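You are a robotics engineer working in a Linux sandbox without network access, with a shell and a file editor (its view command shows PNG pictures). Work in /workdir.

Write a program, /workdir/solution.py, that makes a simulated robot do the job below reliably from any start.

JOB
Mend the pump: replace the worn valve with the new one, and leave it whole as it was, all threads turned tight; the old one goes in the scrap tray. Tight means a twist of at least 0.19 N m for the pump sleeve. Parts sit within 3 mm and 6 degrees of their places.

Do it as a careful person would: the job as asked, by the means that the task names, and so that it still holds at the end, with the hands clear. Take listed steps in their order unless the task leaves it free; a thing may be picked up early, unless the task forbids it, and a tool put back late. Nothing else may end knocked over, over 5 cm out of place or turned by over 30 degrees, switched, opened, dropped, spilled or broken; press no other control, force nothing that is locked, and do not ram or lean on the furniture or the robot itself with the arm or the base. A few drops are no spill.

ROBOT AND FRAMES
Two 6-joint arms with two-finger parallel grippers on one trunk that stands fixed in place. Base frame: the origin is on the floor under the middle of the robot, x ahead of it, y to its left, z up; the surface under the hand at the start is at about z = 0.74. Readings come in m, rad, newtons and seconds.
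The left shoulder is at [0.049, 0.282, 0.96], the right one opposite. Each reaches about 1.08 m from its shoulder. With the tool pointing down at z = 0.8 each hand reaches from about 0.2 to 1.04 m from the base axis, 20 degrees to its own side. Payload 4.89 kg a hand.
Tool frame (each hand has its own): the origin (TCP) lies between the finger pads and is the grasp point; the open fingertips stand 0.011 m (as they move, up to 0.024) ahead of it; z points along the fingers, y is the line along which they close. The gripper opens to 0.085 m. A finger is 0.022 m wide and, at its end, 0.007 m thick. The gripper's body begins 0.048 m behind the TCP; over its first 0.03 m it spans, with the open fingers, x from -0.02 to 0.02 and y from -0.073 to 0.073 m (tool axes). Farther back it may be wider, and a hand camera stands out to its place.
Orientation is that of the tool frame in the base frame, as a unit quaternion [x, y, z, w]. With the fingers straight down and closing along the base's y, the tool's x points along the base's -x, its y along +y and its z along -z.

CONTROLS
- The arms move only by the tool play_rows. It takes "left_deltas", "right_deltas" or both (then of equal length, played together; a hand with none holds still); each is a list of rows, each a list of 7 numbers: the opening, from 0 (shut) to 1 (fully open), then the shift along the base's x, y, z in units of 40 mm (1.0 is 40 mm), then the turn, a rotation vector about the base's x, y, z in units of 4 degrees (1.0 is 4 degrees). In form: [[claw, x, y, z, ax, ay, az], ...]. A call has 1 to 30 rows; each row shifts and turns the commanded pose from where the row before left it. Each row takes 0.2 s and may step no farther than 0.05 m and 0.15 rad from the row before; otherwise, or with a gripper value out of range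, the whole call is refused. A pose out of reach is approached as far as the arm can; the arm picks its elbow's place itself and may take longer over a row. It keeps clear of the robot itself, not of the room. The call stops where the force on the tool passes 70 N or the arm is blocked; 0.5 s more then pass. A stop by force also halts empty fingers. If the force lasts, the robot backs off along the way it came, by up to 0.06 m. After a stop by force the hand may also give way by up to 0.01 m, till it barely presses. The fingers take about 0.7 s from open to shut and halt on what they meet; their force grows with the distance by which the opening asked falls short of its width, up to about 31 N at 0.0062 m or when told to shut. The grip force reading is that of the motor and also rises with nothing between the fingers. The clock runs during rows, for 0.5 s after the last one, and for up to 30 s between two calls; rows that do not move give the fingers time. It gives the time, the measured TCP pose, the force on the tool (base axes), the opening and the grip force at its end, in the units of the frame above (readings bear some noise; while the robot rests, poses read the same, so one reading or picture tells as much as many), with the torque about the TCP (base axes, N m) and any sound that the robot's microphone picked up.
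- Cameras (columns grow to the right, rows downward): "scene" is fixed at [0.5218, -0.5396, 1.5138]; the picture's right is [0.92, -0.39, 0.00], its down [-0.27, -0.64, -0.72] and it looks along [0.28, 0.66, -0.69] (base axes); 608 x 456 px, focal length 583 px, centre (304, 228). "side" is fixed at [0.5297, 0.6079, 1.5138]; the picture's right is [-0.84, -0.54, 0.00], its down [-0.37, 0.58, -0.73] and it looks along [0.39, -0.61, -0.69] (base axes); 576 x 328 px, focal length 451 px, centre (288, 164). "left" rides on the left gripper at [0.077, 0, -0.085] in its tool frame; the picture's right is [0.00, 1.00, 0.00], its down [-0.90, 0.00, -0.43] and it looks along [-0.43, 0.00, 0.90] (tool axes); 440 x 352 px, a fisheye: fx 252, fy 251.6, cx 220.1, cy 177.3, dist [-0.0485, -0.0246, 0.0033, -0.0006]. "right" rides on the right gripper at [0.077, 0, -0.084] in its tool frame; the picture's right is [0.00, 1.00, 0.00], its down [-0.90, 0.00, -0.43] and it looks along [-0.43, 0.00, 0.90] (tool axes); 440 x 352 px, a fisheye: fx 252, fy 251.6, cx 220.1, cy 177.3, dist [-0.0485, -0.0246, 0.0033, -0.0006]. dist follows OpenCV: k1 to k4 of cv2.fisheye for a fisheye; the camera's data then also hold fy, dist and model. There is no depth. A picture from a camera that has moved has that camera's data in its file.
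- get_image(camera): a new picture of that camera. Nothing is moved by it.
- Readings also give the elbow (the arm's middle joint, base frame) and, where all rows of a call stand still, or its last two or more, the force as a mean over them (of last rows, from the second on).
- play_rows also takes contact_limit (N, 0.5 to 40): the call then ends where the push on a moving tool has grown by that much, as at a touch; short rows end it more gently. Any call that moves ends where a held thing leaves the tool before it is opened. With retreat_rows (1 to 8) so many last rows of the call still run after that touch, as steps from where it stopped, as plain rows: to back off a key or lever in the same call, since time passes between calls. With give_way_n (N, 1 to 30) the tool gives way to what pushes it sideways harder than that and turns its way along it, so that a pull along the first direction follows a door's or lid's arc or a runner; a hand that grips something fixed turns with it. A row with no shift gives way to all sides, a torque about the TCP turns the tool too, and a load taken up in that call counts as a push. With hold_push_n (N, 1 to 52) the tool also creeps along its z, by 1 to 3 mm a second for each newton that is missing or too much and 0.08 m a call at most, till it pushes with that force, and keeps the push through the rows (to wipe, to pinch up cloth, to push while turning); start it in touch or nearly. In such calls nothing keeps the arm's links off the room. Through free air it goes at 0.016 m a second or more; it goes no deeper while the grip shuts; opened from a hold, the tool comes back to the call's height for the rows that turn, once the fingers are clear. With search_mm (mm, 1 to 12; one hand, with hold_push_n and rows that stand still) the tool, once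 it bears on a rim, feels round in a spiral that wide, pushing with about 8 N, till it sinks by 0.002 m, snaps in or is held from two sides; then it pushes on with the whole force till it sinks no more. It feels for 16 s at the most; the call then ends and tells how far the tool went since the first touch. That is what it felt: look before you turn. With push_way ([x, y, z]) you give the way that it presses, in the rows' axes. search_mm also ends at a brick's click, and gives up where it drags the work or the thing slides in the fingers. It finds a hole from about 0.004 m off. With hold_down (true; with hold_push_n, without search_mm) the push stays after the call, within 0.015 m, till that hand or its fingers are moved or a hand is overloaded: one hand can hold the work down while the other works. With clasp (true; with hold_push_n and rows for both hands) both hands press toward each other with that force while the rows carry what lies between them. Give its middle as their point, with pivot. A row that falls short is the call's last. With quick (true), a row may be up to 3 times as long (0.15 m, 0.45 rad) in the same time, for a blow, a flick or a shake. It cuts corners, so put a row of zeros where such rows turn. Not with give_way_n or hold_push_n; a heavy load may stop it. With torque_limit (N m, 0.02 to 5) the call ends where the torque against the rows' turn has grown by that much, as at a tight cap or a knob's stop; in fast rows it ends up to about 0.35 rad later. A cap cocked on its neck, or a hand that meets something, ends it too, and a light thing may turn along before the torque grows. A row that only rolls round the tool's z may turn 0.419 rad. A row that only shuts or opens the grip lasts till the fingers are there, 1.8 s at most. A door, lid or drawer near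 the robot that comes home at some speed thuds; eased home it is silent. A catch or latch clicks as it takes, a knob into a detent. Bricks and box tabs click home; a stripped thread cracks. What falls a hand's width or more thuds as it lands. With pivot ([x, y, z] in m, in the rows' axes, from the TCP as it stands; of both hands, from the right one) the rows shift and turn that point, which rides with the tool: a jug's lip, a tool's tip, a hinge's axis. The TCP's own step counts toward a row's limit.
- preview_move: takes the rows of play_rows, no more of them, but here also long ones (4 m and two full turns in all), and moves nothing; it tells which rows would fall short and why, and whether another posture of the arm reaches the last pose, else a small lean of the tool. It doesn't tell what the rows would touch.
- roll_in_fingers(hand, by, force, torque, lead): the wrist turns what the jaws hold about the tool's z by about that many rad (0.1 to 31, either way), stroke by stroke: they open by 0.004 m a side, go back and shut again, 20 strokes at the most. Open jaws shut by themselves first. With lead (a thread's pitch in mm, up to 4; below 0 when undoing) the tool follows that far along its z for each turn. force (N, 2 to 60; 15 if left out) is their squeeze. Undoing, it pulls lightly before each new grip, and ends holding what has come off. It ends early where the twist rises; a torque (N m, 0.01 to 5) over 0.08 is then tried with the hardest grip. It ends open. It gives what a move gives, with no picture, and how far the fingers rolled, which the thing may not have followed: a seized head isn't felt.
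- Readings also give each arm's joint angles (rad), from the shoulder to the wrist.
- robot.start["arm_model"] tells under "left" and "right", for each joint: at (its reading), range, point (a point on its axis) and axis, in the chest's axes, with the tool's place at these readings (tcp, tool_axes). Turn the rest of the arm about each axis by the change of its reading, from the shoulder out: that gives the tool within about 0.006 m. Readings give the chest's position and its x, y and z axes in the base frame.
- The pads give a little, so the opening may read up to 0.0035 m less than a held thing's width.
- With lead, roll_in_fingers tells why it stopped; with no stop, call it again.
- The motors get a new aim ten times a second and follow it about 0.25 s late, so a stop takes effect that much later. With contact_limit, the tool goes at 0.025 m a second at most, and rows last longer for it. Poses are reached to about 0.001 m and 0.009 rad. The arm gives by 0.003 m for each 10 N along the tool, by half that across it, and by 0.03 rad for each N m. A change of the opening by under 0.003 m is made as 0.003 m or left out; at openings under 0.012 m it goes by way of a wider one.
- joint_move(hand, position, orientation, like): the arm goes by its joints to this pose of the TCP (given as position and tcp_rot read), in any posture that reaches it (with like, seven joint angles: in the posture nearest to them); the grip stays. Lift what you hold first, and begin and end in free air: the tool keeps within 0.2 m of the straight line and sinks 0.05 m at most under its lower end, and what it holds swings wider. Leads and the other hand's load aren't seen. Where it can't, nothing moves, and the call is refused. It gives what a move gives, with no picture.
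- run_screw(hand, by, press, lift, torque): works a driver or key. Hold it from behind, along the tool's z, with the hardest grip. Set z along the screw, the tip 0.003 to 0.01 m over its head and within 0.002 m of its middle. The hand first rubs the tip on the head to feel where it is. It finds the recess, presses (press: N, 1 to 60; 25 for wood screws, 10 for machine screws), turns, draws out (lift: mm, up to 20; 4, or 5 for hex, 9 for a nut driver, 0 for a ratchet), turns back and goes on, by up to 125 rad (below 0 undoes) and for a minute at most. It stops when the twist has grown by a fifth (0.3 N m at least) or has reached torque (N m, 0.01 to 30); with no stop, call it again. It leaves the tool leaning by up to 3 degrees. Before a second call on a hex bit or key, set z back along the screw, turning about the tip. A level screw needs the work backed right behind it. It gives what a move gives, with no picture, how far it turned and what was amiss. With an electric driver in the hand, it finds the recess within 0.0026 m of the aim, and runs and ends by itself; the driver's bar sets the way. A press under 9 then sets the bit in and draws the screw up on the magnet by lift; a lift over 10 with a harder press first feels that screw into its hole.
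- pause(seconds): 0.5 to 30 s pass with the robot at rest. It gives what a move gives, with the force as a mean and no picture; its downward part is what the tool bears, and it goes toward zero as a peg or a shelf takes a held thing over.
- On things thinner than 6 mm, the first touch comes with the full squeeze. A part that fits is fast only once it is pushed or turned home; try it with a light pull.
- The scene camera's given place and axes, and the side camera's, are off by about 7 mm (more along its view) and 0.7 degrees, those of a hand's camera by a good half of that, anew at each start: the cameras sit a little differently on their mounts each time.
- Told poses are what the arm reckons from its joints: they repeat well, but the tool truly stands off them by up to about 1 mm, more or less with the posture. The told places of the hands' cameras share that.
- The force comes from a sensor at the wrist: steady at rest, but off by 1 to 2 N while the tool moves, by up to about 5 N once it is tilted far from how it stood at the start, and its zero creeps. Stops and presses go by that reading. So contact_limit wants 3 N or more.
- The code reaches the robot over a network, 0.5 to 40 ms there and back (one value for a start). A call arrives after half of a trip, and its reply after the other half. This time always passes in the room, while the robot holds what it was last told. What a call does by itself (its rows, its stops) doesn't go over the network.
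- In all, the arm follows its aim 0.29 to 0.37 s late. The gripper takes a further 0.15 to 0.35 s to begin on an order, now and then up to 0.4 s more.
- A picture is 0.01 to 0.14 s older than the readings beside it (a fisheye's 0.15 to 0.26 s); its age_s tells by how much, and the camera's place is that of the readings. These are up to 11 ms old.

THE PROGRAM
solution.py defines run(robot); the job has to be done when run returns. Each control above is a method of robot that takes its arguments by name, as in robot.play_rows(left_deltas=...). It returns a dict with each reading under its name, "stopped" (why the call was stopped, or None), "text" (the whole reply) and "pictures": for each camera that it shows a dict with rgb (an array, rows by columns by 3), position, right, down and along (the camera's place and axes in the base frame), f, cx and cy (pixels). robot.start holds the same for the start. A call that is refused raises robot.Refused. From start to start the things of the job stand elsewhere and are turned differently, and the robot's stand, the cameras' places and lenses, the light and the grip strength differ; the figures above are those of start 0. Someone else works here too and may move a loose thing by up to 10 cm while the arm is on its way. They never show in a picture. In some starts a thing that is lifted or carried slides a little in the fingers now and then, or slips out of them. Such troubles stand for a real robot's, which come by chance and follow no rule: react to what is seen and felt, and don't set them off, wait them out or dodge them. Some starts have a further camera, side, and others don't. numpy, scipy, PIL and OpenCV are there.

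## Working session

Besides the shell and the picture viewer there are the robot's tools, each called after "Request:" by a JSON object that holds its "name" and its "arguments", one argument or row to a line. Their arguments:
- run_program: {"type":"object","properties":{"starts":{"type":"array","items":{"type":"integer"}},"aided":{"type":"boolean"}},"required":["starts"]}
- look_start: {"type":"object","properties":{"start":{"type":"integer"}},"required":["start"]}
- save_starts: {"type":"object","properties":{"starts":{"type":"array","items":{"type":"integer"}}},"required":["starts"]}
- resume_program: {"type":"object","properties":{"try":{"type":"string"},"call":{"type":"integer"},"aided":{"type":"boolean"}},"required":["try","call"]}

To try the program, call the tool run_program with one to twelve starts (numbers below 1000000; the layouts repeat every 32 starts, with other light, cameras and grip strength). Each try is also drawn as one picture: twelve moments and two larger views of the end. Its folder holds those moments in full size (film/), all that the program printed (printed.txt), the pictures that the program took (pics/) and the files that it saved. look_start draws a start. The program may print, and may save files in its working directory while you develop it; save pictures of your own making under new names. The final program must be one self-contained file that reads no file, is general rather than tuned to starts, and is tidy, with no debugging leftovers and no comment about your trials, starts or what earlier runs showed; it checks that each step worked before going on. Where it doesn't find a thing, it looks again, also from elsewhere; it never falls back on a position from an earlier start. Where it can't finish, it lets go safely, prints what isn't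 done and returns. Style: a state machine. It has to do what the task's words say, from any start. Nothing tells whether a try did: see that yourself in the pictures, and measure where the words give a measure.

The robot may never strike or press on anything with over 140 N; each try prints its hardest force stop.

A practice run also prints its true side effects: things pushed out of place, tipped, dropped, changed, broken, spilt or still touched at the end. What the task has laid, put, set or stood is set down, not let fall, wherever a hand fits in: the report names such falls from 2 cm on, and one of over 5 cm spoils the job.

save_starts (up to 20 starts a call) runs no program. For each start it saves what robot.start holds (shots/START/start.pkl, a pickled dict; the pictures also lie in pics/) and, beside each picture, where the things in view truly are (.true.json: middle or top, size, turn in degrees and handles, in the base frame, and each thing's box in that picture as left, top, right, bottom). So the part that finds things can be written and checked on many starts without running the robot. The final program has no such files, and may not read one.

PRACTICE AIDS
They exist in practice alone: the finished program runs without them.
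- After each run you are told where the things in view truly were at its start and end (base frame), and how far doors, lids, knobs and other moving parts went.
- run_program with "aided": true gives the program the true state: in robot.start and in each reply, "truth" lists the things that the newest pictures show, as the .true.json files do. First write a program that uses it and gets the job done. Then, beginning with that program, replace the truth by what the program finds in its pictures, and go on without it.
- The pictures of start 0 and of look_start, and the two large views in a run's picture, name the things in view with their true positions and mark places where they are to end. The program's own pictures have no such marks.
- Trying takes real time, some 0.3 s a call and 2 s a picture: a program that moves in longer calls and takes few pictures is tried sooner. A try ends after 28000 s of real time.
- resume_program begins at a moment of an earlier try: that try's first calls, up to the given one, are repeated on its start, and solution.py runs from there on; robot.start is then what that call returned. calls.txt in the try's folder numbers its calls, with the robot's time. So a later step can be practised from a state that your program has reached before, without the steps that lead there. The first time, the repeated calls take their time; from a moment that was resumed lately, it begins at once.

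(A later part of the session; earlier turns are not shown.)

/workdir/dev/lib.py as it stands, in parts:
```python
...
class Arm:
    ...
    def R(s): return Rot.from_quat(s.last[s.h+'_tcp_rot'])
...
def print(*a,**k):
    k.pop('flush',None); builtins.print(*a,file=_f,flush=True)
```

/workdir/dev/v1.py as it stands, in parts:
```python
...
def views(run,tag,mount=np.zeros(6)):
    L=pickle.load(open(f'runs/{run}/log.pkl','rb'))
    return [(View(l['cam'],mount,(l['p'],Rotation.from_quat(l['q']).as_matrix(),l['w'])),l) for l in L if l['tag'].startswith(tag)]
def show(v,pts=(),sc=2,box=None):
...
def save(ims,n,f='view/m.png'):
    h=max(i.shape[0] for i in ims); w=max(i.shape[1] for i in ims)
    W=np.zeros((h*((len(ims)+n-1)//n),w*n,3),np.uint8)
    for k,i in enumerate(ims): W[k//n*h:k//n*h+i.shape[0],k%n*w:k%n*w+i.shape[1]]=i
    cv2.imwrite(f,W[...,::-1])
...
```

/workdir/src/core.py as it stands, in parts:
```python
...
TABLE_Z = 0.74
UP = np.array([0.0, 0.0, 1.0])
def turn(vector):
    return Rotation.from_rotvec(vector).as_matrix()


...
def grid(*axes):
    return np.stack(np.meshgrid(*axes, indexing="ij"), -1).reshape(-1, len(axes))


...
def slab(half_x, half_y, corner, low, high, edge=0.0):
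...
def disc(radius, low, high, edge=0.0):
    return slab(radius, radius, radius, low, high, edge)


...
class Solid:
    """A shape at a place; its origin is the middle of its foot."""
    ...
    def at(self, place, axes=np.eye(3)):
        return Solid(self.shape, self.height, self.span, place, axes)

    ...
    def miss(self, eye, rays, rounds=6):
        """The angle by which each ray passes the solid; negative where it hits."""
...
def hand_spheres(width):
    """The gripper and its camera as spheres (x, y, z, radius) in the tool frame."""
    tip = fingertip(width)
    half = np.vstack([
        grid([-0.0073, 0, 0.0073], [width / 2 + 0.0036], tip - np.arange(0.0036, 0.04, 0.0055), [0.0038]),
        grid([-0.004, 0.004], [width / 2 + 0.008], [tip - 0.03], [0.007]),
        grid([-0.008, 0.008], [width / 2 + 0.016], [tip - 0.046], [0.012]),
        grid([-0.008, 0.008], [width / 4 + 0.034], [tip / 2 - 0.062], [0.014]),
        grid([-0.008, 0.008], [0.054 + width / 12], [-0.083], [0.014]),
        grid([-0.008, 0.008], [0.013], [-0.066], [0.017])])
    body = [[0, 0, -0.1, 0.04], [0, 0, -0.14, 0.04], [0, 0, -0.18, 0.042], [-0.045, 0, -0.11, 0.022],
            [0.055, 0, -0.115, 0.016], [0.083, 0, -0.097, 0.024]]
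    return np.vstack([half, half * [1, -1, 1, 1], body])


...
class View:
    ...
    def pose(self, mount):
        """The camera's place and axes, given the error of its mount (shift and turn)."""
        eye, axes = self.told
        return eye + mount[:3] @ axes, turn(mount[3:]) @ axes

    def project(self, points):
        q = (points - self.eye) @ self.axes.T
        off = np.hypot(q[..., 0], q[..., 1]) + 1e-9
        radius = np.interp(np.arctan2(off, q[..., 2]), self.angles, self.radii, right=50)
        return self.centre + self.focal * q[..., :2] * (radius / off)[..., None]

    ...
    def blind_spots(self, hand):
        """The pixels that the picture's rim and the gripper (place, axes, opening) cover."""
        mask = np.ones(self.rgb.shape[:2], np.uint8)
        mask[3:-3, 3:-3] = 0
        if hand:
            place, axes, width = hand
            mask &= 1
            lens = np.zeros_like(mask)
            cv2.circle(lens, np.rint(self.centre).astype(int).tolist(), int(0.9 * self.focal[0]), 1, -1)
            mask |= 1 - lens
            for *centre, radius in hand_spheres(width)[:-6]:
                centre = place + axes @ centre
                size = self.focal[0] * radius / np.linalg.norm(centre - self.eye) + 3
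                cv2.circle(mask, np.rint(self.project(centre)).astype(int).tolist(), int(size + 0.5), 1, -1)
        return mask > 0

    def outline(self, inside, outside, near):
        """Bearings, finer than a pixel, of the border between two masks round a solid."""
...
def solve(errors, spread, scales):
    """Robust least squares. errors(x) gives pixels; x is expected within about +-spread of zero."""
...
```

View /workdir/view/m.png

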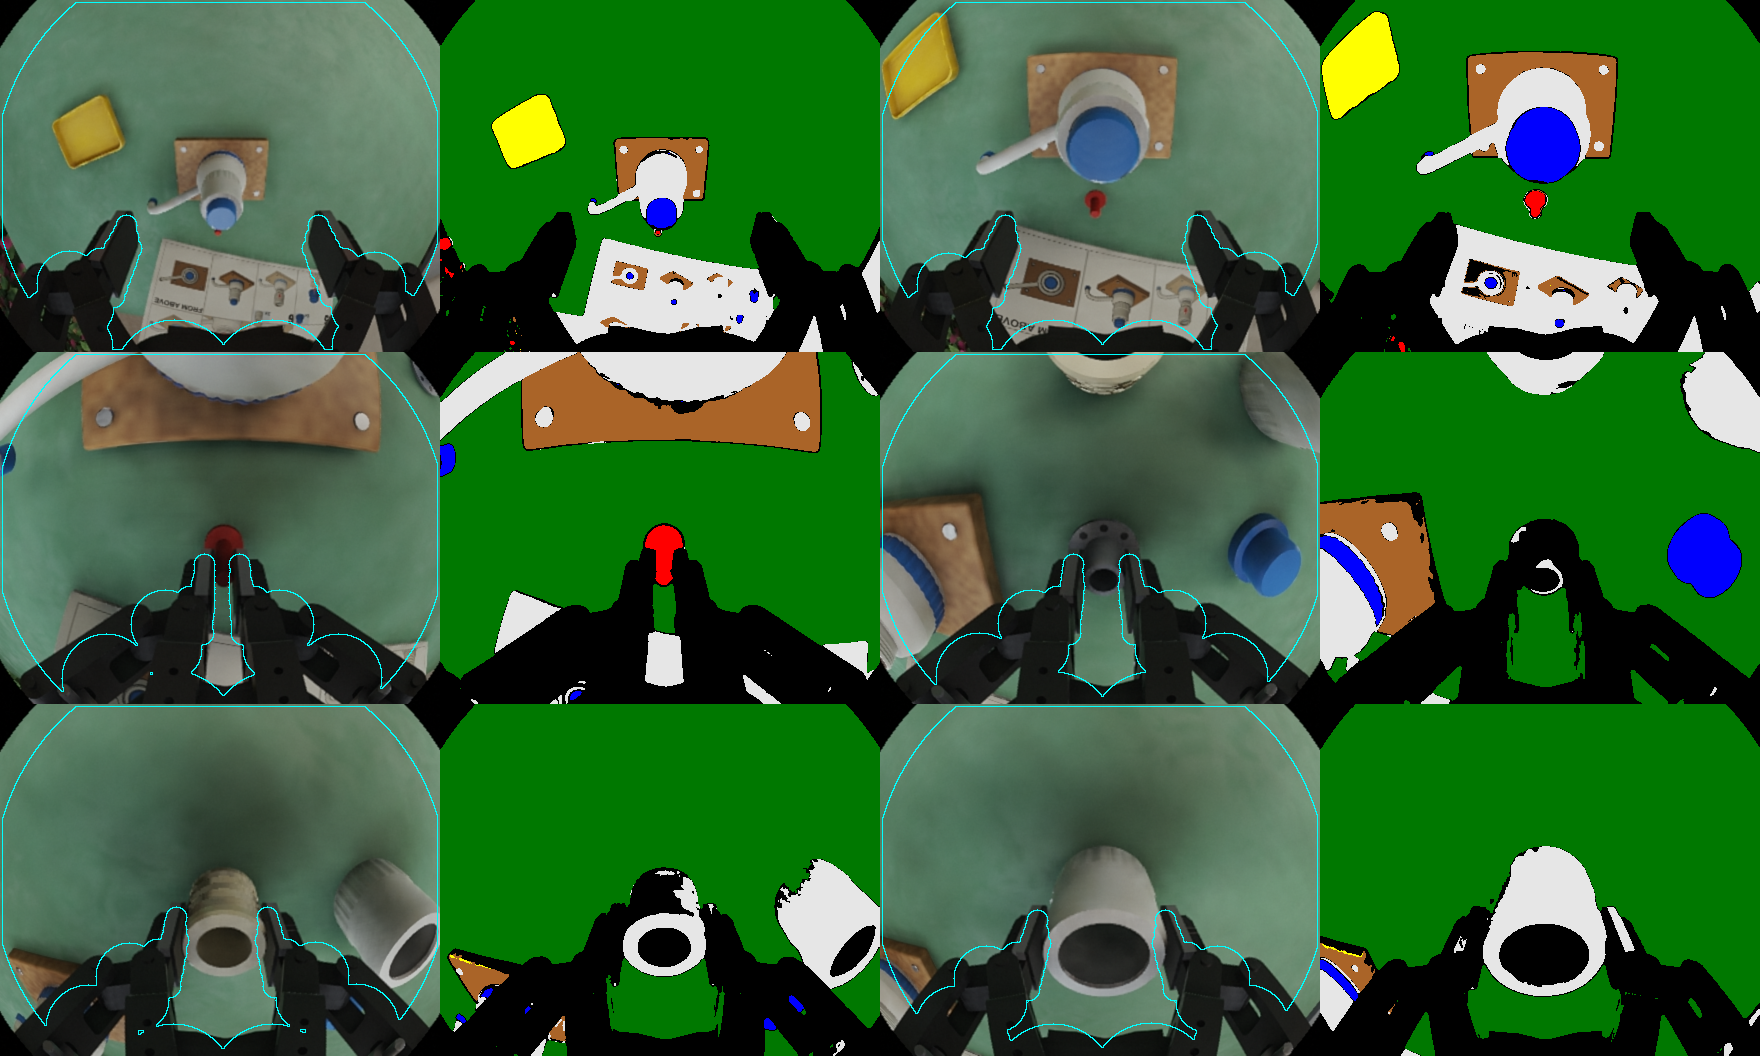

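```bash
cd /workdir && python3 - <<'E'
import re
s=open('src/core.py').read()
a=s.index('    half = np.vstack(['); b=s.index('    body = [[0, 0, -0.1')
s=s[:a]+'''    half = np.vstack([
        grid([-0.0073, 0, 0.0073], [width / 2 + 0.0036], tip - np.arange(0.0036, 0.04, 0.0055), [0.0038]),
        grid([-0.007, 0.007], [width / 2 + 0.009], [tip - 0.026, tip - 0.035], [0.007]),
        grid([-0.009, 0.009], [width / 2 + 0.016], [tip - 0.045], [0.012]),
        grid([-0.009, 0.009], [width / 3 + 0.032], [tip - 0.06], [0.012]),
        grid([-0.009, 0.009], [width / 5 + 0.044], [tip / 2 - 0.061], [0.013]),
        grid([-0.009, 0.009], [width / 12 + 0.054], [-0.075], [0.014]),
        grid([-0.009, 0.009], [0.014], [-0.066], [0.018])])
'''+s[b:]
s=s.replace("            mask &= 1\n","")
open('src/core.py','w').write(s)
E
cat > dev/v2.py <<'E'
from v1 import *
PL=lambda r=.01825,rh=.019,e=.001,top=.892: Solid([disc(r,.0,top-.873,e),disc(rh,-0.0001,0.0001)],top-.873,.03)
PT=lambda hx=.05,hy=.07,h=.018,c=.002: Solid([slab(hx,hy,c,0,h)],h,.09)
def bundle(V,c,yaw,free=True):
    pl0=PL().at([*c,.873]); pt0=PT().at([*c,TABLE_Z],turn(UP*yaw))
    obs=[(v,v.outline(v.blue,~v.blue,pl0)[::2],v.outline(v.wood,v.green,pt0)[::3]) for v,_ in V]
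    def model(x):
        d=x[11:] if free else np.zeros(8)
        return PL(.01825+d[0],.019+d[1],.001+d[2],.892+d[3]).at([*(c+x[6:8]),.873]),PT(.05+d[4],.07+d[5],.018+d[6],.002+d[7]).at([*(c+x[8:10]),TABLE_Z],turn(UP*(yaw+x[10])))
    def err(x):
        pl,pt=model(x); out=[]
        for v,a,b in obs:
            e,A=v.pose(x[:6]); out+=[pl.miss(e,a@A)*252,pt.miss(e,b@A)*252]
        return np.concatenate(out)
    x=solve(err,[.004]*3+[.008]*3+[.01]*4+[.1]+([.001,.001,.001,.0001,.005,.005,.003,.002] if free else []),[20,10,5,3,2,1,1,1,1])
    return x,err(x),model(x),obs
if __name__=='__main__':
    np.set_printoptions(linewidth=200,suppress=True,precision=2)
    V=views('009_start0','calibL'); t=time.time()
    x,e,(pl,pt),obs=bundle(V,np.array([.79,.1]),0.0)
    print(x*1000,np.percentile(np.abs(e),[50,80,90]),len(e),time.time()-t)
    m=x[:6]; np.save('dev/m0.npy',m)
    ims=[]
    for v,a,b in obs:
        v.eye,v.axes=v.pose(m); P=[]
        for s,r in ((pl,a),(pt,b)):
            ee=s.miss(v.eye,r@v.axes)*252; Q=v.eye+r@v.axes
            P+=[(Q[np.abs(ee)<.4],(0,255,0)),(Q[ee>=.4],(255,0,0)),(Q[ee<=-.4],(255,0,255))]
        ims.append(show(v,P,2,(120,10,340,250)))
    VR=views('009_start0','calibR'); x,e,_,_=bundle(VR,np.array([.79,.1]),0.0); print(x*1000,np.percentile(np.abs(e),[50,80,90]))
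    for v,l in views('009_start0','gripper',x[:6]):
        im=show(v,(),2); R=Rotation.from_quat(l['lq']).as_matrix()
        for *c,r in hand_spheres(l['w']):
            c=l['lp']+R@c; cv2.circle(im,np.rint(v.project(c)*2).astype(int).tolist(),int(2*252*r/np.linalg.norm(c-v.eye)),(255,0,255),1)
        ims.append(im[0:400,220:660])
    save(ims,4)
E
PYTHONPATH=dev python3 dev/v2.py
```

```text
Traceback (most recent call last):
  File "/workdir/dev/v2.py", line 1, in <module>
    from v1 import *
  File "/workdir/dev/v1.py", line 2, in <module>
    from core import *
  File "/workdir/src/core.py", line 2, in <module>
    import cv2
ModuleNotFoundError: No module named 'cv2'
```

View /workdir/view/m.png

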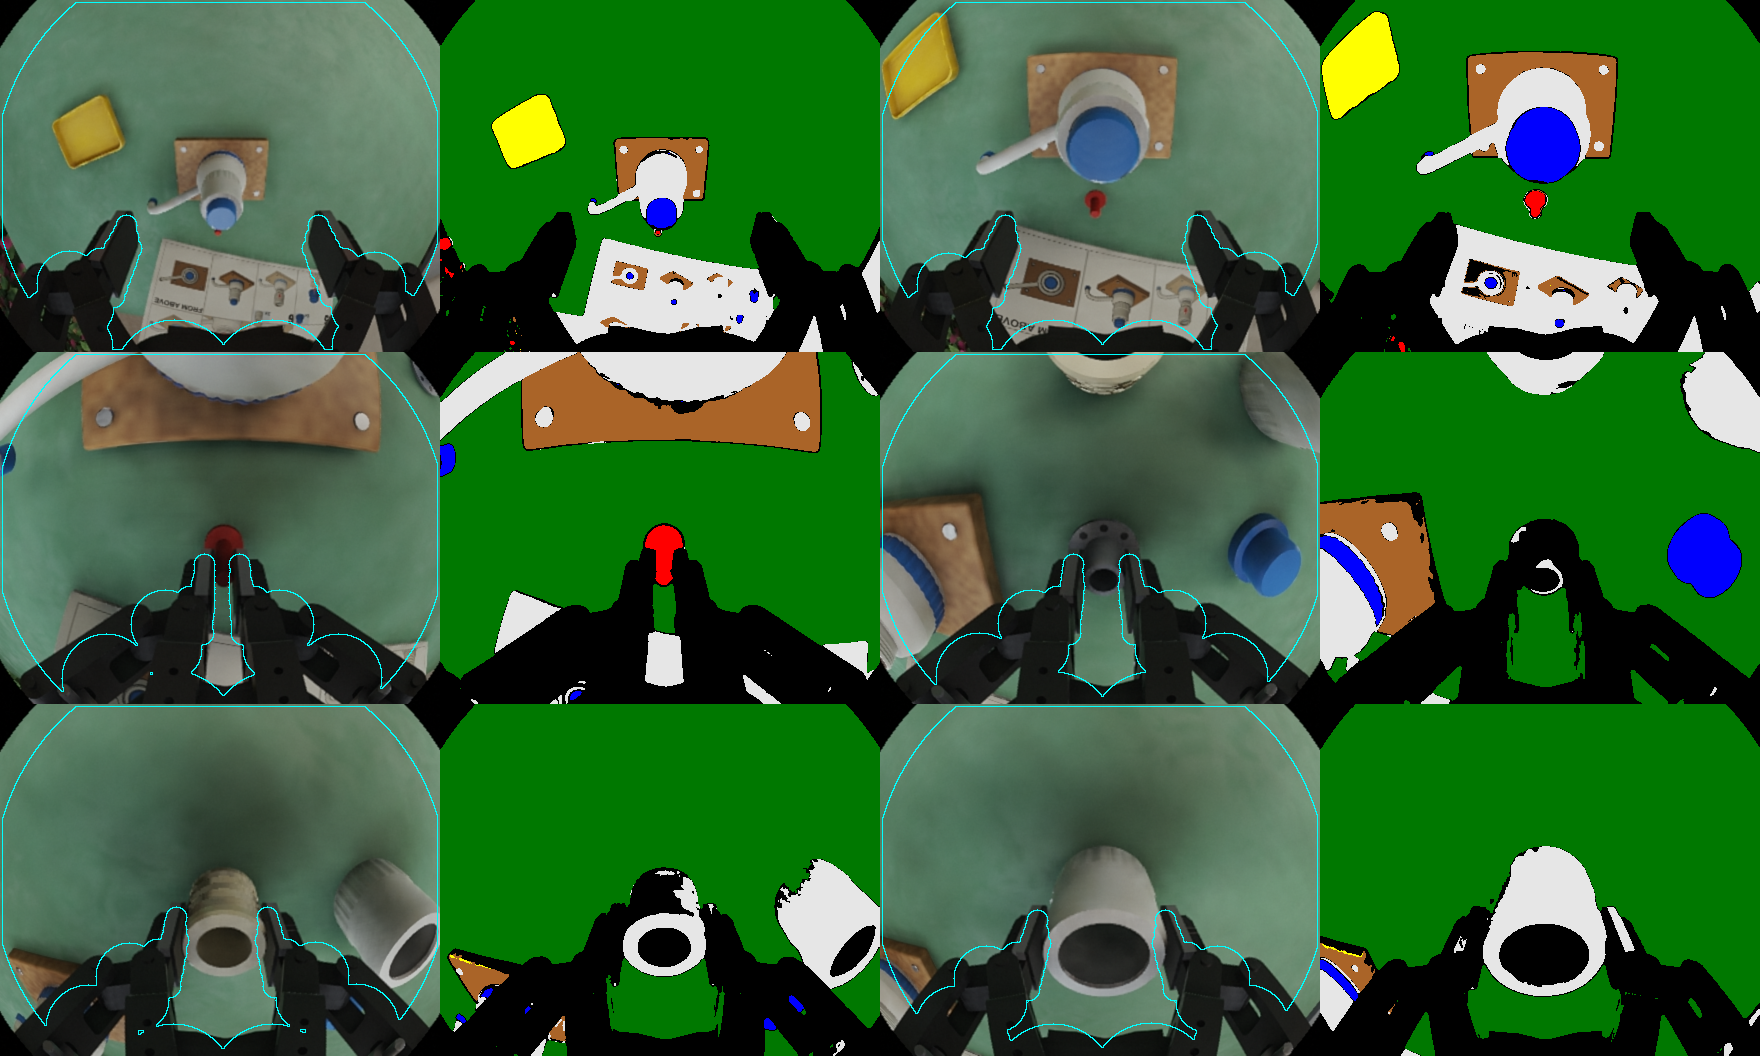

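```bash
cd /workdir && python3 dev/v2.py
```

```text
[-3.03  2.04  1.37  0.28 -4.04  1.42  0.48 -0.93  0.89 -0.72  0.86 -0.45 -0.15  0.57 -0.    4.17  4.18  0.47  0.58] [0.17 0.42 0.65] 1570 1.7563419342041016
[-1.65  0.39  0.79 -3.44 -3.67 -5.19  0.06 -0.8   0.43 -0.27 -5.35 -0.4   0.21  0.46  0.    4.57  4.5  -1.41  0.16] [0.17 0.51 0.9 ]
```

View /workdir/view/m.png

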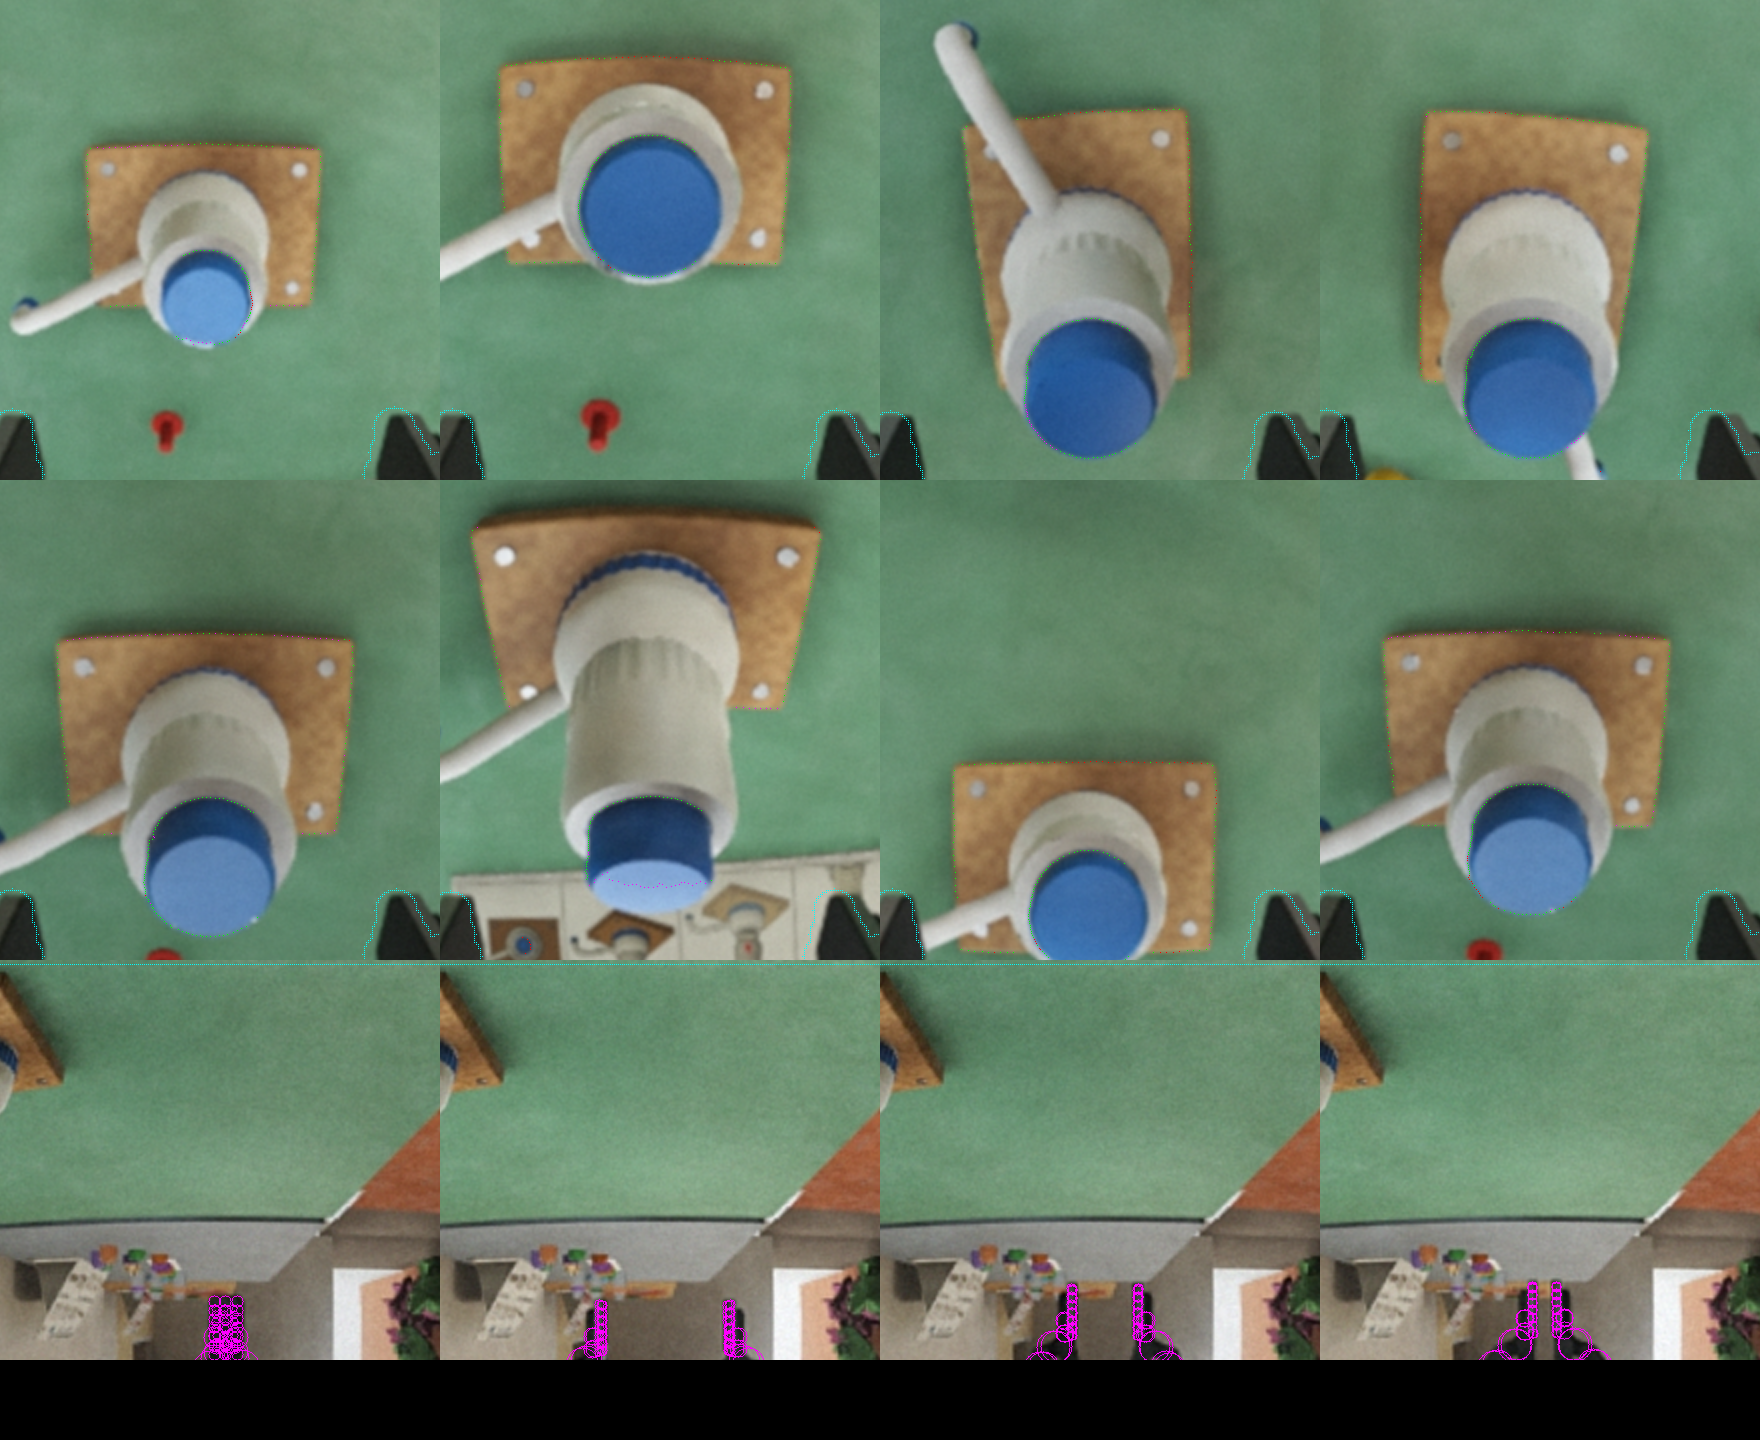

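```bash
cd /workdir && python3 - <<'E'
import json,glob,numpy as np,pickle
for s in range(32):
    T={}
    for f in glob.glob(f'shots/{s}/pics/*.true.json'):
        for t in json.load(open(f))['things']: T[t['name']]=t
    c=np.array(T['pump sleeve']['centre'][:2]); b=np.array([.06,.42*np.sign(c[1])])
    g=lambda n: np.array(T[n].get('centre',T[n].get('top'))[:2]) if n in T else np.array([np.nan]*2)
    print(s,c,'d %.3f'%np.linalg.norm(c-b),'yaw',T['pump sleeve']['yaw'],'valve',g('new valve'),'%.2f'%np.linalg.norm(g('new valve')-b),'tray %.2f'%np.linalg.norm(g('scrap tray')-b),'leaf',g('pump leaflet'),T.get('pump leaflet',{}).get('yaw'))
S=pickle.load(open('shots/5/start.pkl','rb')); print(S['arm_model']['left']); print(S['chest position'])
E
ls runs/006_start0/pics | grep png | tail -8
```

```text
0 [0.79 0.1 ] d 0.797 yaw -90.0 valve [0.954 0.072] 0.96 tray 0.86 leaf [nan nan] None
1 [0.79 0.2 ] d 0.762 yaw -90.0 valve [0.905 0.194] 0.87 tray 0.80 leaf [nan nan] None
2 [0.79 0.1 ] d 0.797 yaw -90.0 valve [0.894 0.008] 0.93 tray 0.87 leaf [nan nan] None
3 [0.74 0.2 ] d 0.715 yaw -90.0 valve [0.868 0.222] 0.83 tray 0.90 leaf [nan nan] None
4 [0.74 0.25] d 0.701 yaw -90.0 valve [0.702 0.113] 0.71 tray 0.83 leaf [nan nan] None
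5 [0.89 0.15] d 0.873 yaw -90.0 valve [0.834 0.038] 0.86 tray 0.95 leaf [nan nan] None
6 [0.84 0.25] d 0.798 yaw -90.0 valve [0.791 0.147] 0.78 tray 0.85 leaf [nan nan] None
7 [0.79 0.15] d 0.778 yaw -90.0 valve [0.909 0.036] 0.93 tray 0.91 leaf [nan nan] None
8 [0.84 0.2 ] d 0.810 yaw -90.0 valve [0.735 0.133] 0.73 tray 0.97 leaf [nan nan] None
9 [0.74 0.15] d 0.732 yaw -90.0 valve [0.855 0.18 ] 0.83 tray 0.93 leaf [nan nan] None
10 [0.89 0.15] d 0.873 yaw -90.0 valve [ 0.799 -0.006] 0.85 tray 1.04 leaf [nan nan] None
11 [0.69 0.1 ] d 0.707 yaw -90.0 valve [0.8   0.074] 0.82 tray 0.75 leaf [nan nan] None
12 [0.74 0.2 ] d 0.715 yaw -90.0 valve [0.925 0.027] 0.95 tray 0.80 leaf [nan nan] None
13 [0.79 0.1 ] d 0.797 yaw -90.0 valve [0.95  0.077] 0.95 tray 0.96 leaf [nan nan] None
14 [0.79 0.2 ] d 0.762 yaw -90.0 valve [0.88  0.119] 0.87 tray 0.91 leaf [nan nan] None
15 [0.84 0.15] d 0.825 yaw -90.0 valve [ 0.952 -0.03 ] 1.00 tray 0.99 leaf [nan nan] None
16 [0.69 0.1 ] d 0.707 yaw -90.0 valve [0.777 0.   ] 0.83 tray 0.78 leaf [nan nan] None
17 [0.79 0.1 ] d 0.797 yaw -90.0 valve [0.882 0.115] 0.88 tray 1.00 leaf [nan nan] None
18 [ 0.81 -0.3 ] d 0.760 yaw 90.0 valve [ 0.739 -0.224] 0.71 tray 0.84 leaf [ 0.583 -0.326] 92.0
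19 [0.79 0.1 ] d 0.797 yaw -90.0 valve [ 0.973 -0.003] 1.01 tray 0.92 leaf [nan nan] None
20 [0.84 0.2 ] d 0.810 yaw -90.0 valve [0.912 0.046] 0.93 tray 0.85 leaf [nan nan] None
21 [0.79 0.05] d 0.818 yaw -90.0 valve [ 0.896 -0.187] 1.03 tray 0.76 leaf [nan nan] None
22 [0.79 0.05] d 0.818 yaw -90.0 valve [ 0.855 -0.123] 0.96 tray 0.84 leaf [nan nan] None
23 [0.69 0.1 ] d 0.707 yaw -90.0 valve [0.831 0.114] 0.83 tray 0.99 leaf [nan nan] None
24 [0.74 0.15] d 0.732 yaw -90.0 valve [0.628 0.105] 0.65 tray 1.01 leaf [nan nan] None
25 [0.79 0.15] d 0.778 yaw -90.0 valve [0.903 0.144] 0.89 tray 0.89 leaf [nan nan] None
26 [0.79 0.2 ] d 0.762 yaw -90.0 valve [0.906 0.241] 0.86 tray 0.93 leaf [nan nan] None
27 [0.79 0.25] d 0.750 yaw -90.0 valve [0.79  0.129] 0.79 tray 0.83 leaf [nan nan] None
28 [0.89 0.2 ] d 0.859 yaw -90.0 valve [0.801 0.088] 0.81 tray 0.94 leaf [nan nan] None
29 [0.89 0.2 ] d 0.859 yaw -90.0 valve [0.806 0.113] 0.81 tray 0.93 leaf [nan nan] None
30 [0.79 0.2 ] d 0.762 yaw -90.0 valve [0.715 0.284] 0.67 tray 0.95 leaf [nan nan] None
31 [0.84 0.1 ] d 0.843 yaw -90.0 valve [ 0.794 -0.186] 0.95 tray 0.89 leaf [nan nan] None
{'at': [-0.15673, 0.16476, 0.0, 1.41476, 1.58162, 1.56957, -0.15725], 'range': [[-2.96706, 2.96706], [-1.65806, 1.95477], [0.0, 0.0], [0.03491, 2.86234], [-1.15192, 4.76475], [-2.96706, 2.96706], [-3.05433, 3.05433]], 'point': [[0.06, 0.42, 0.0], [0.0815, 0.2837, 0.0], [0.0815, 0.2837, 0.0], [0.13, 0.424, 0.4192], [0.5172, 0.4852, 0.4158], [0.537, 0.3597, 0.4158], [0.636, 0.3752, 0.3159]], 'axis': [[0.0, 0.0, -1.0], [-0.1561, 0.9877, 0.0], [0.0, 0.0, 0.0], [-0.1561, 0.9877, 0.0], [0.1561, -0.9877, 0.0], [0.9877, 0.1561, 0.0019], [-0.0021, 0.0009, 1.0]], 'slides': [False, False, False, False, False, False, False], 'tcp': [0.6363, 0.3751, 0.1739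], 'tool_axes': [[-1.0, 0.0006, -0.0021], [0.0006, 1.0, -0.0009], [0.0021, -0.0009, -1.0]]}
[0.0, -0.0002, 0.96]
203_left.png
206_left.png
209_left.png
215_left.png
218_left.png
221_left.png
224_left.png
227_left.png
```

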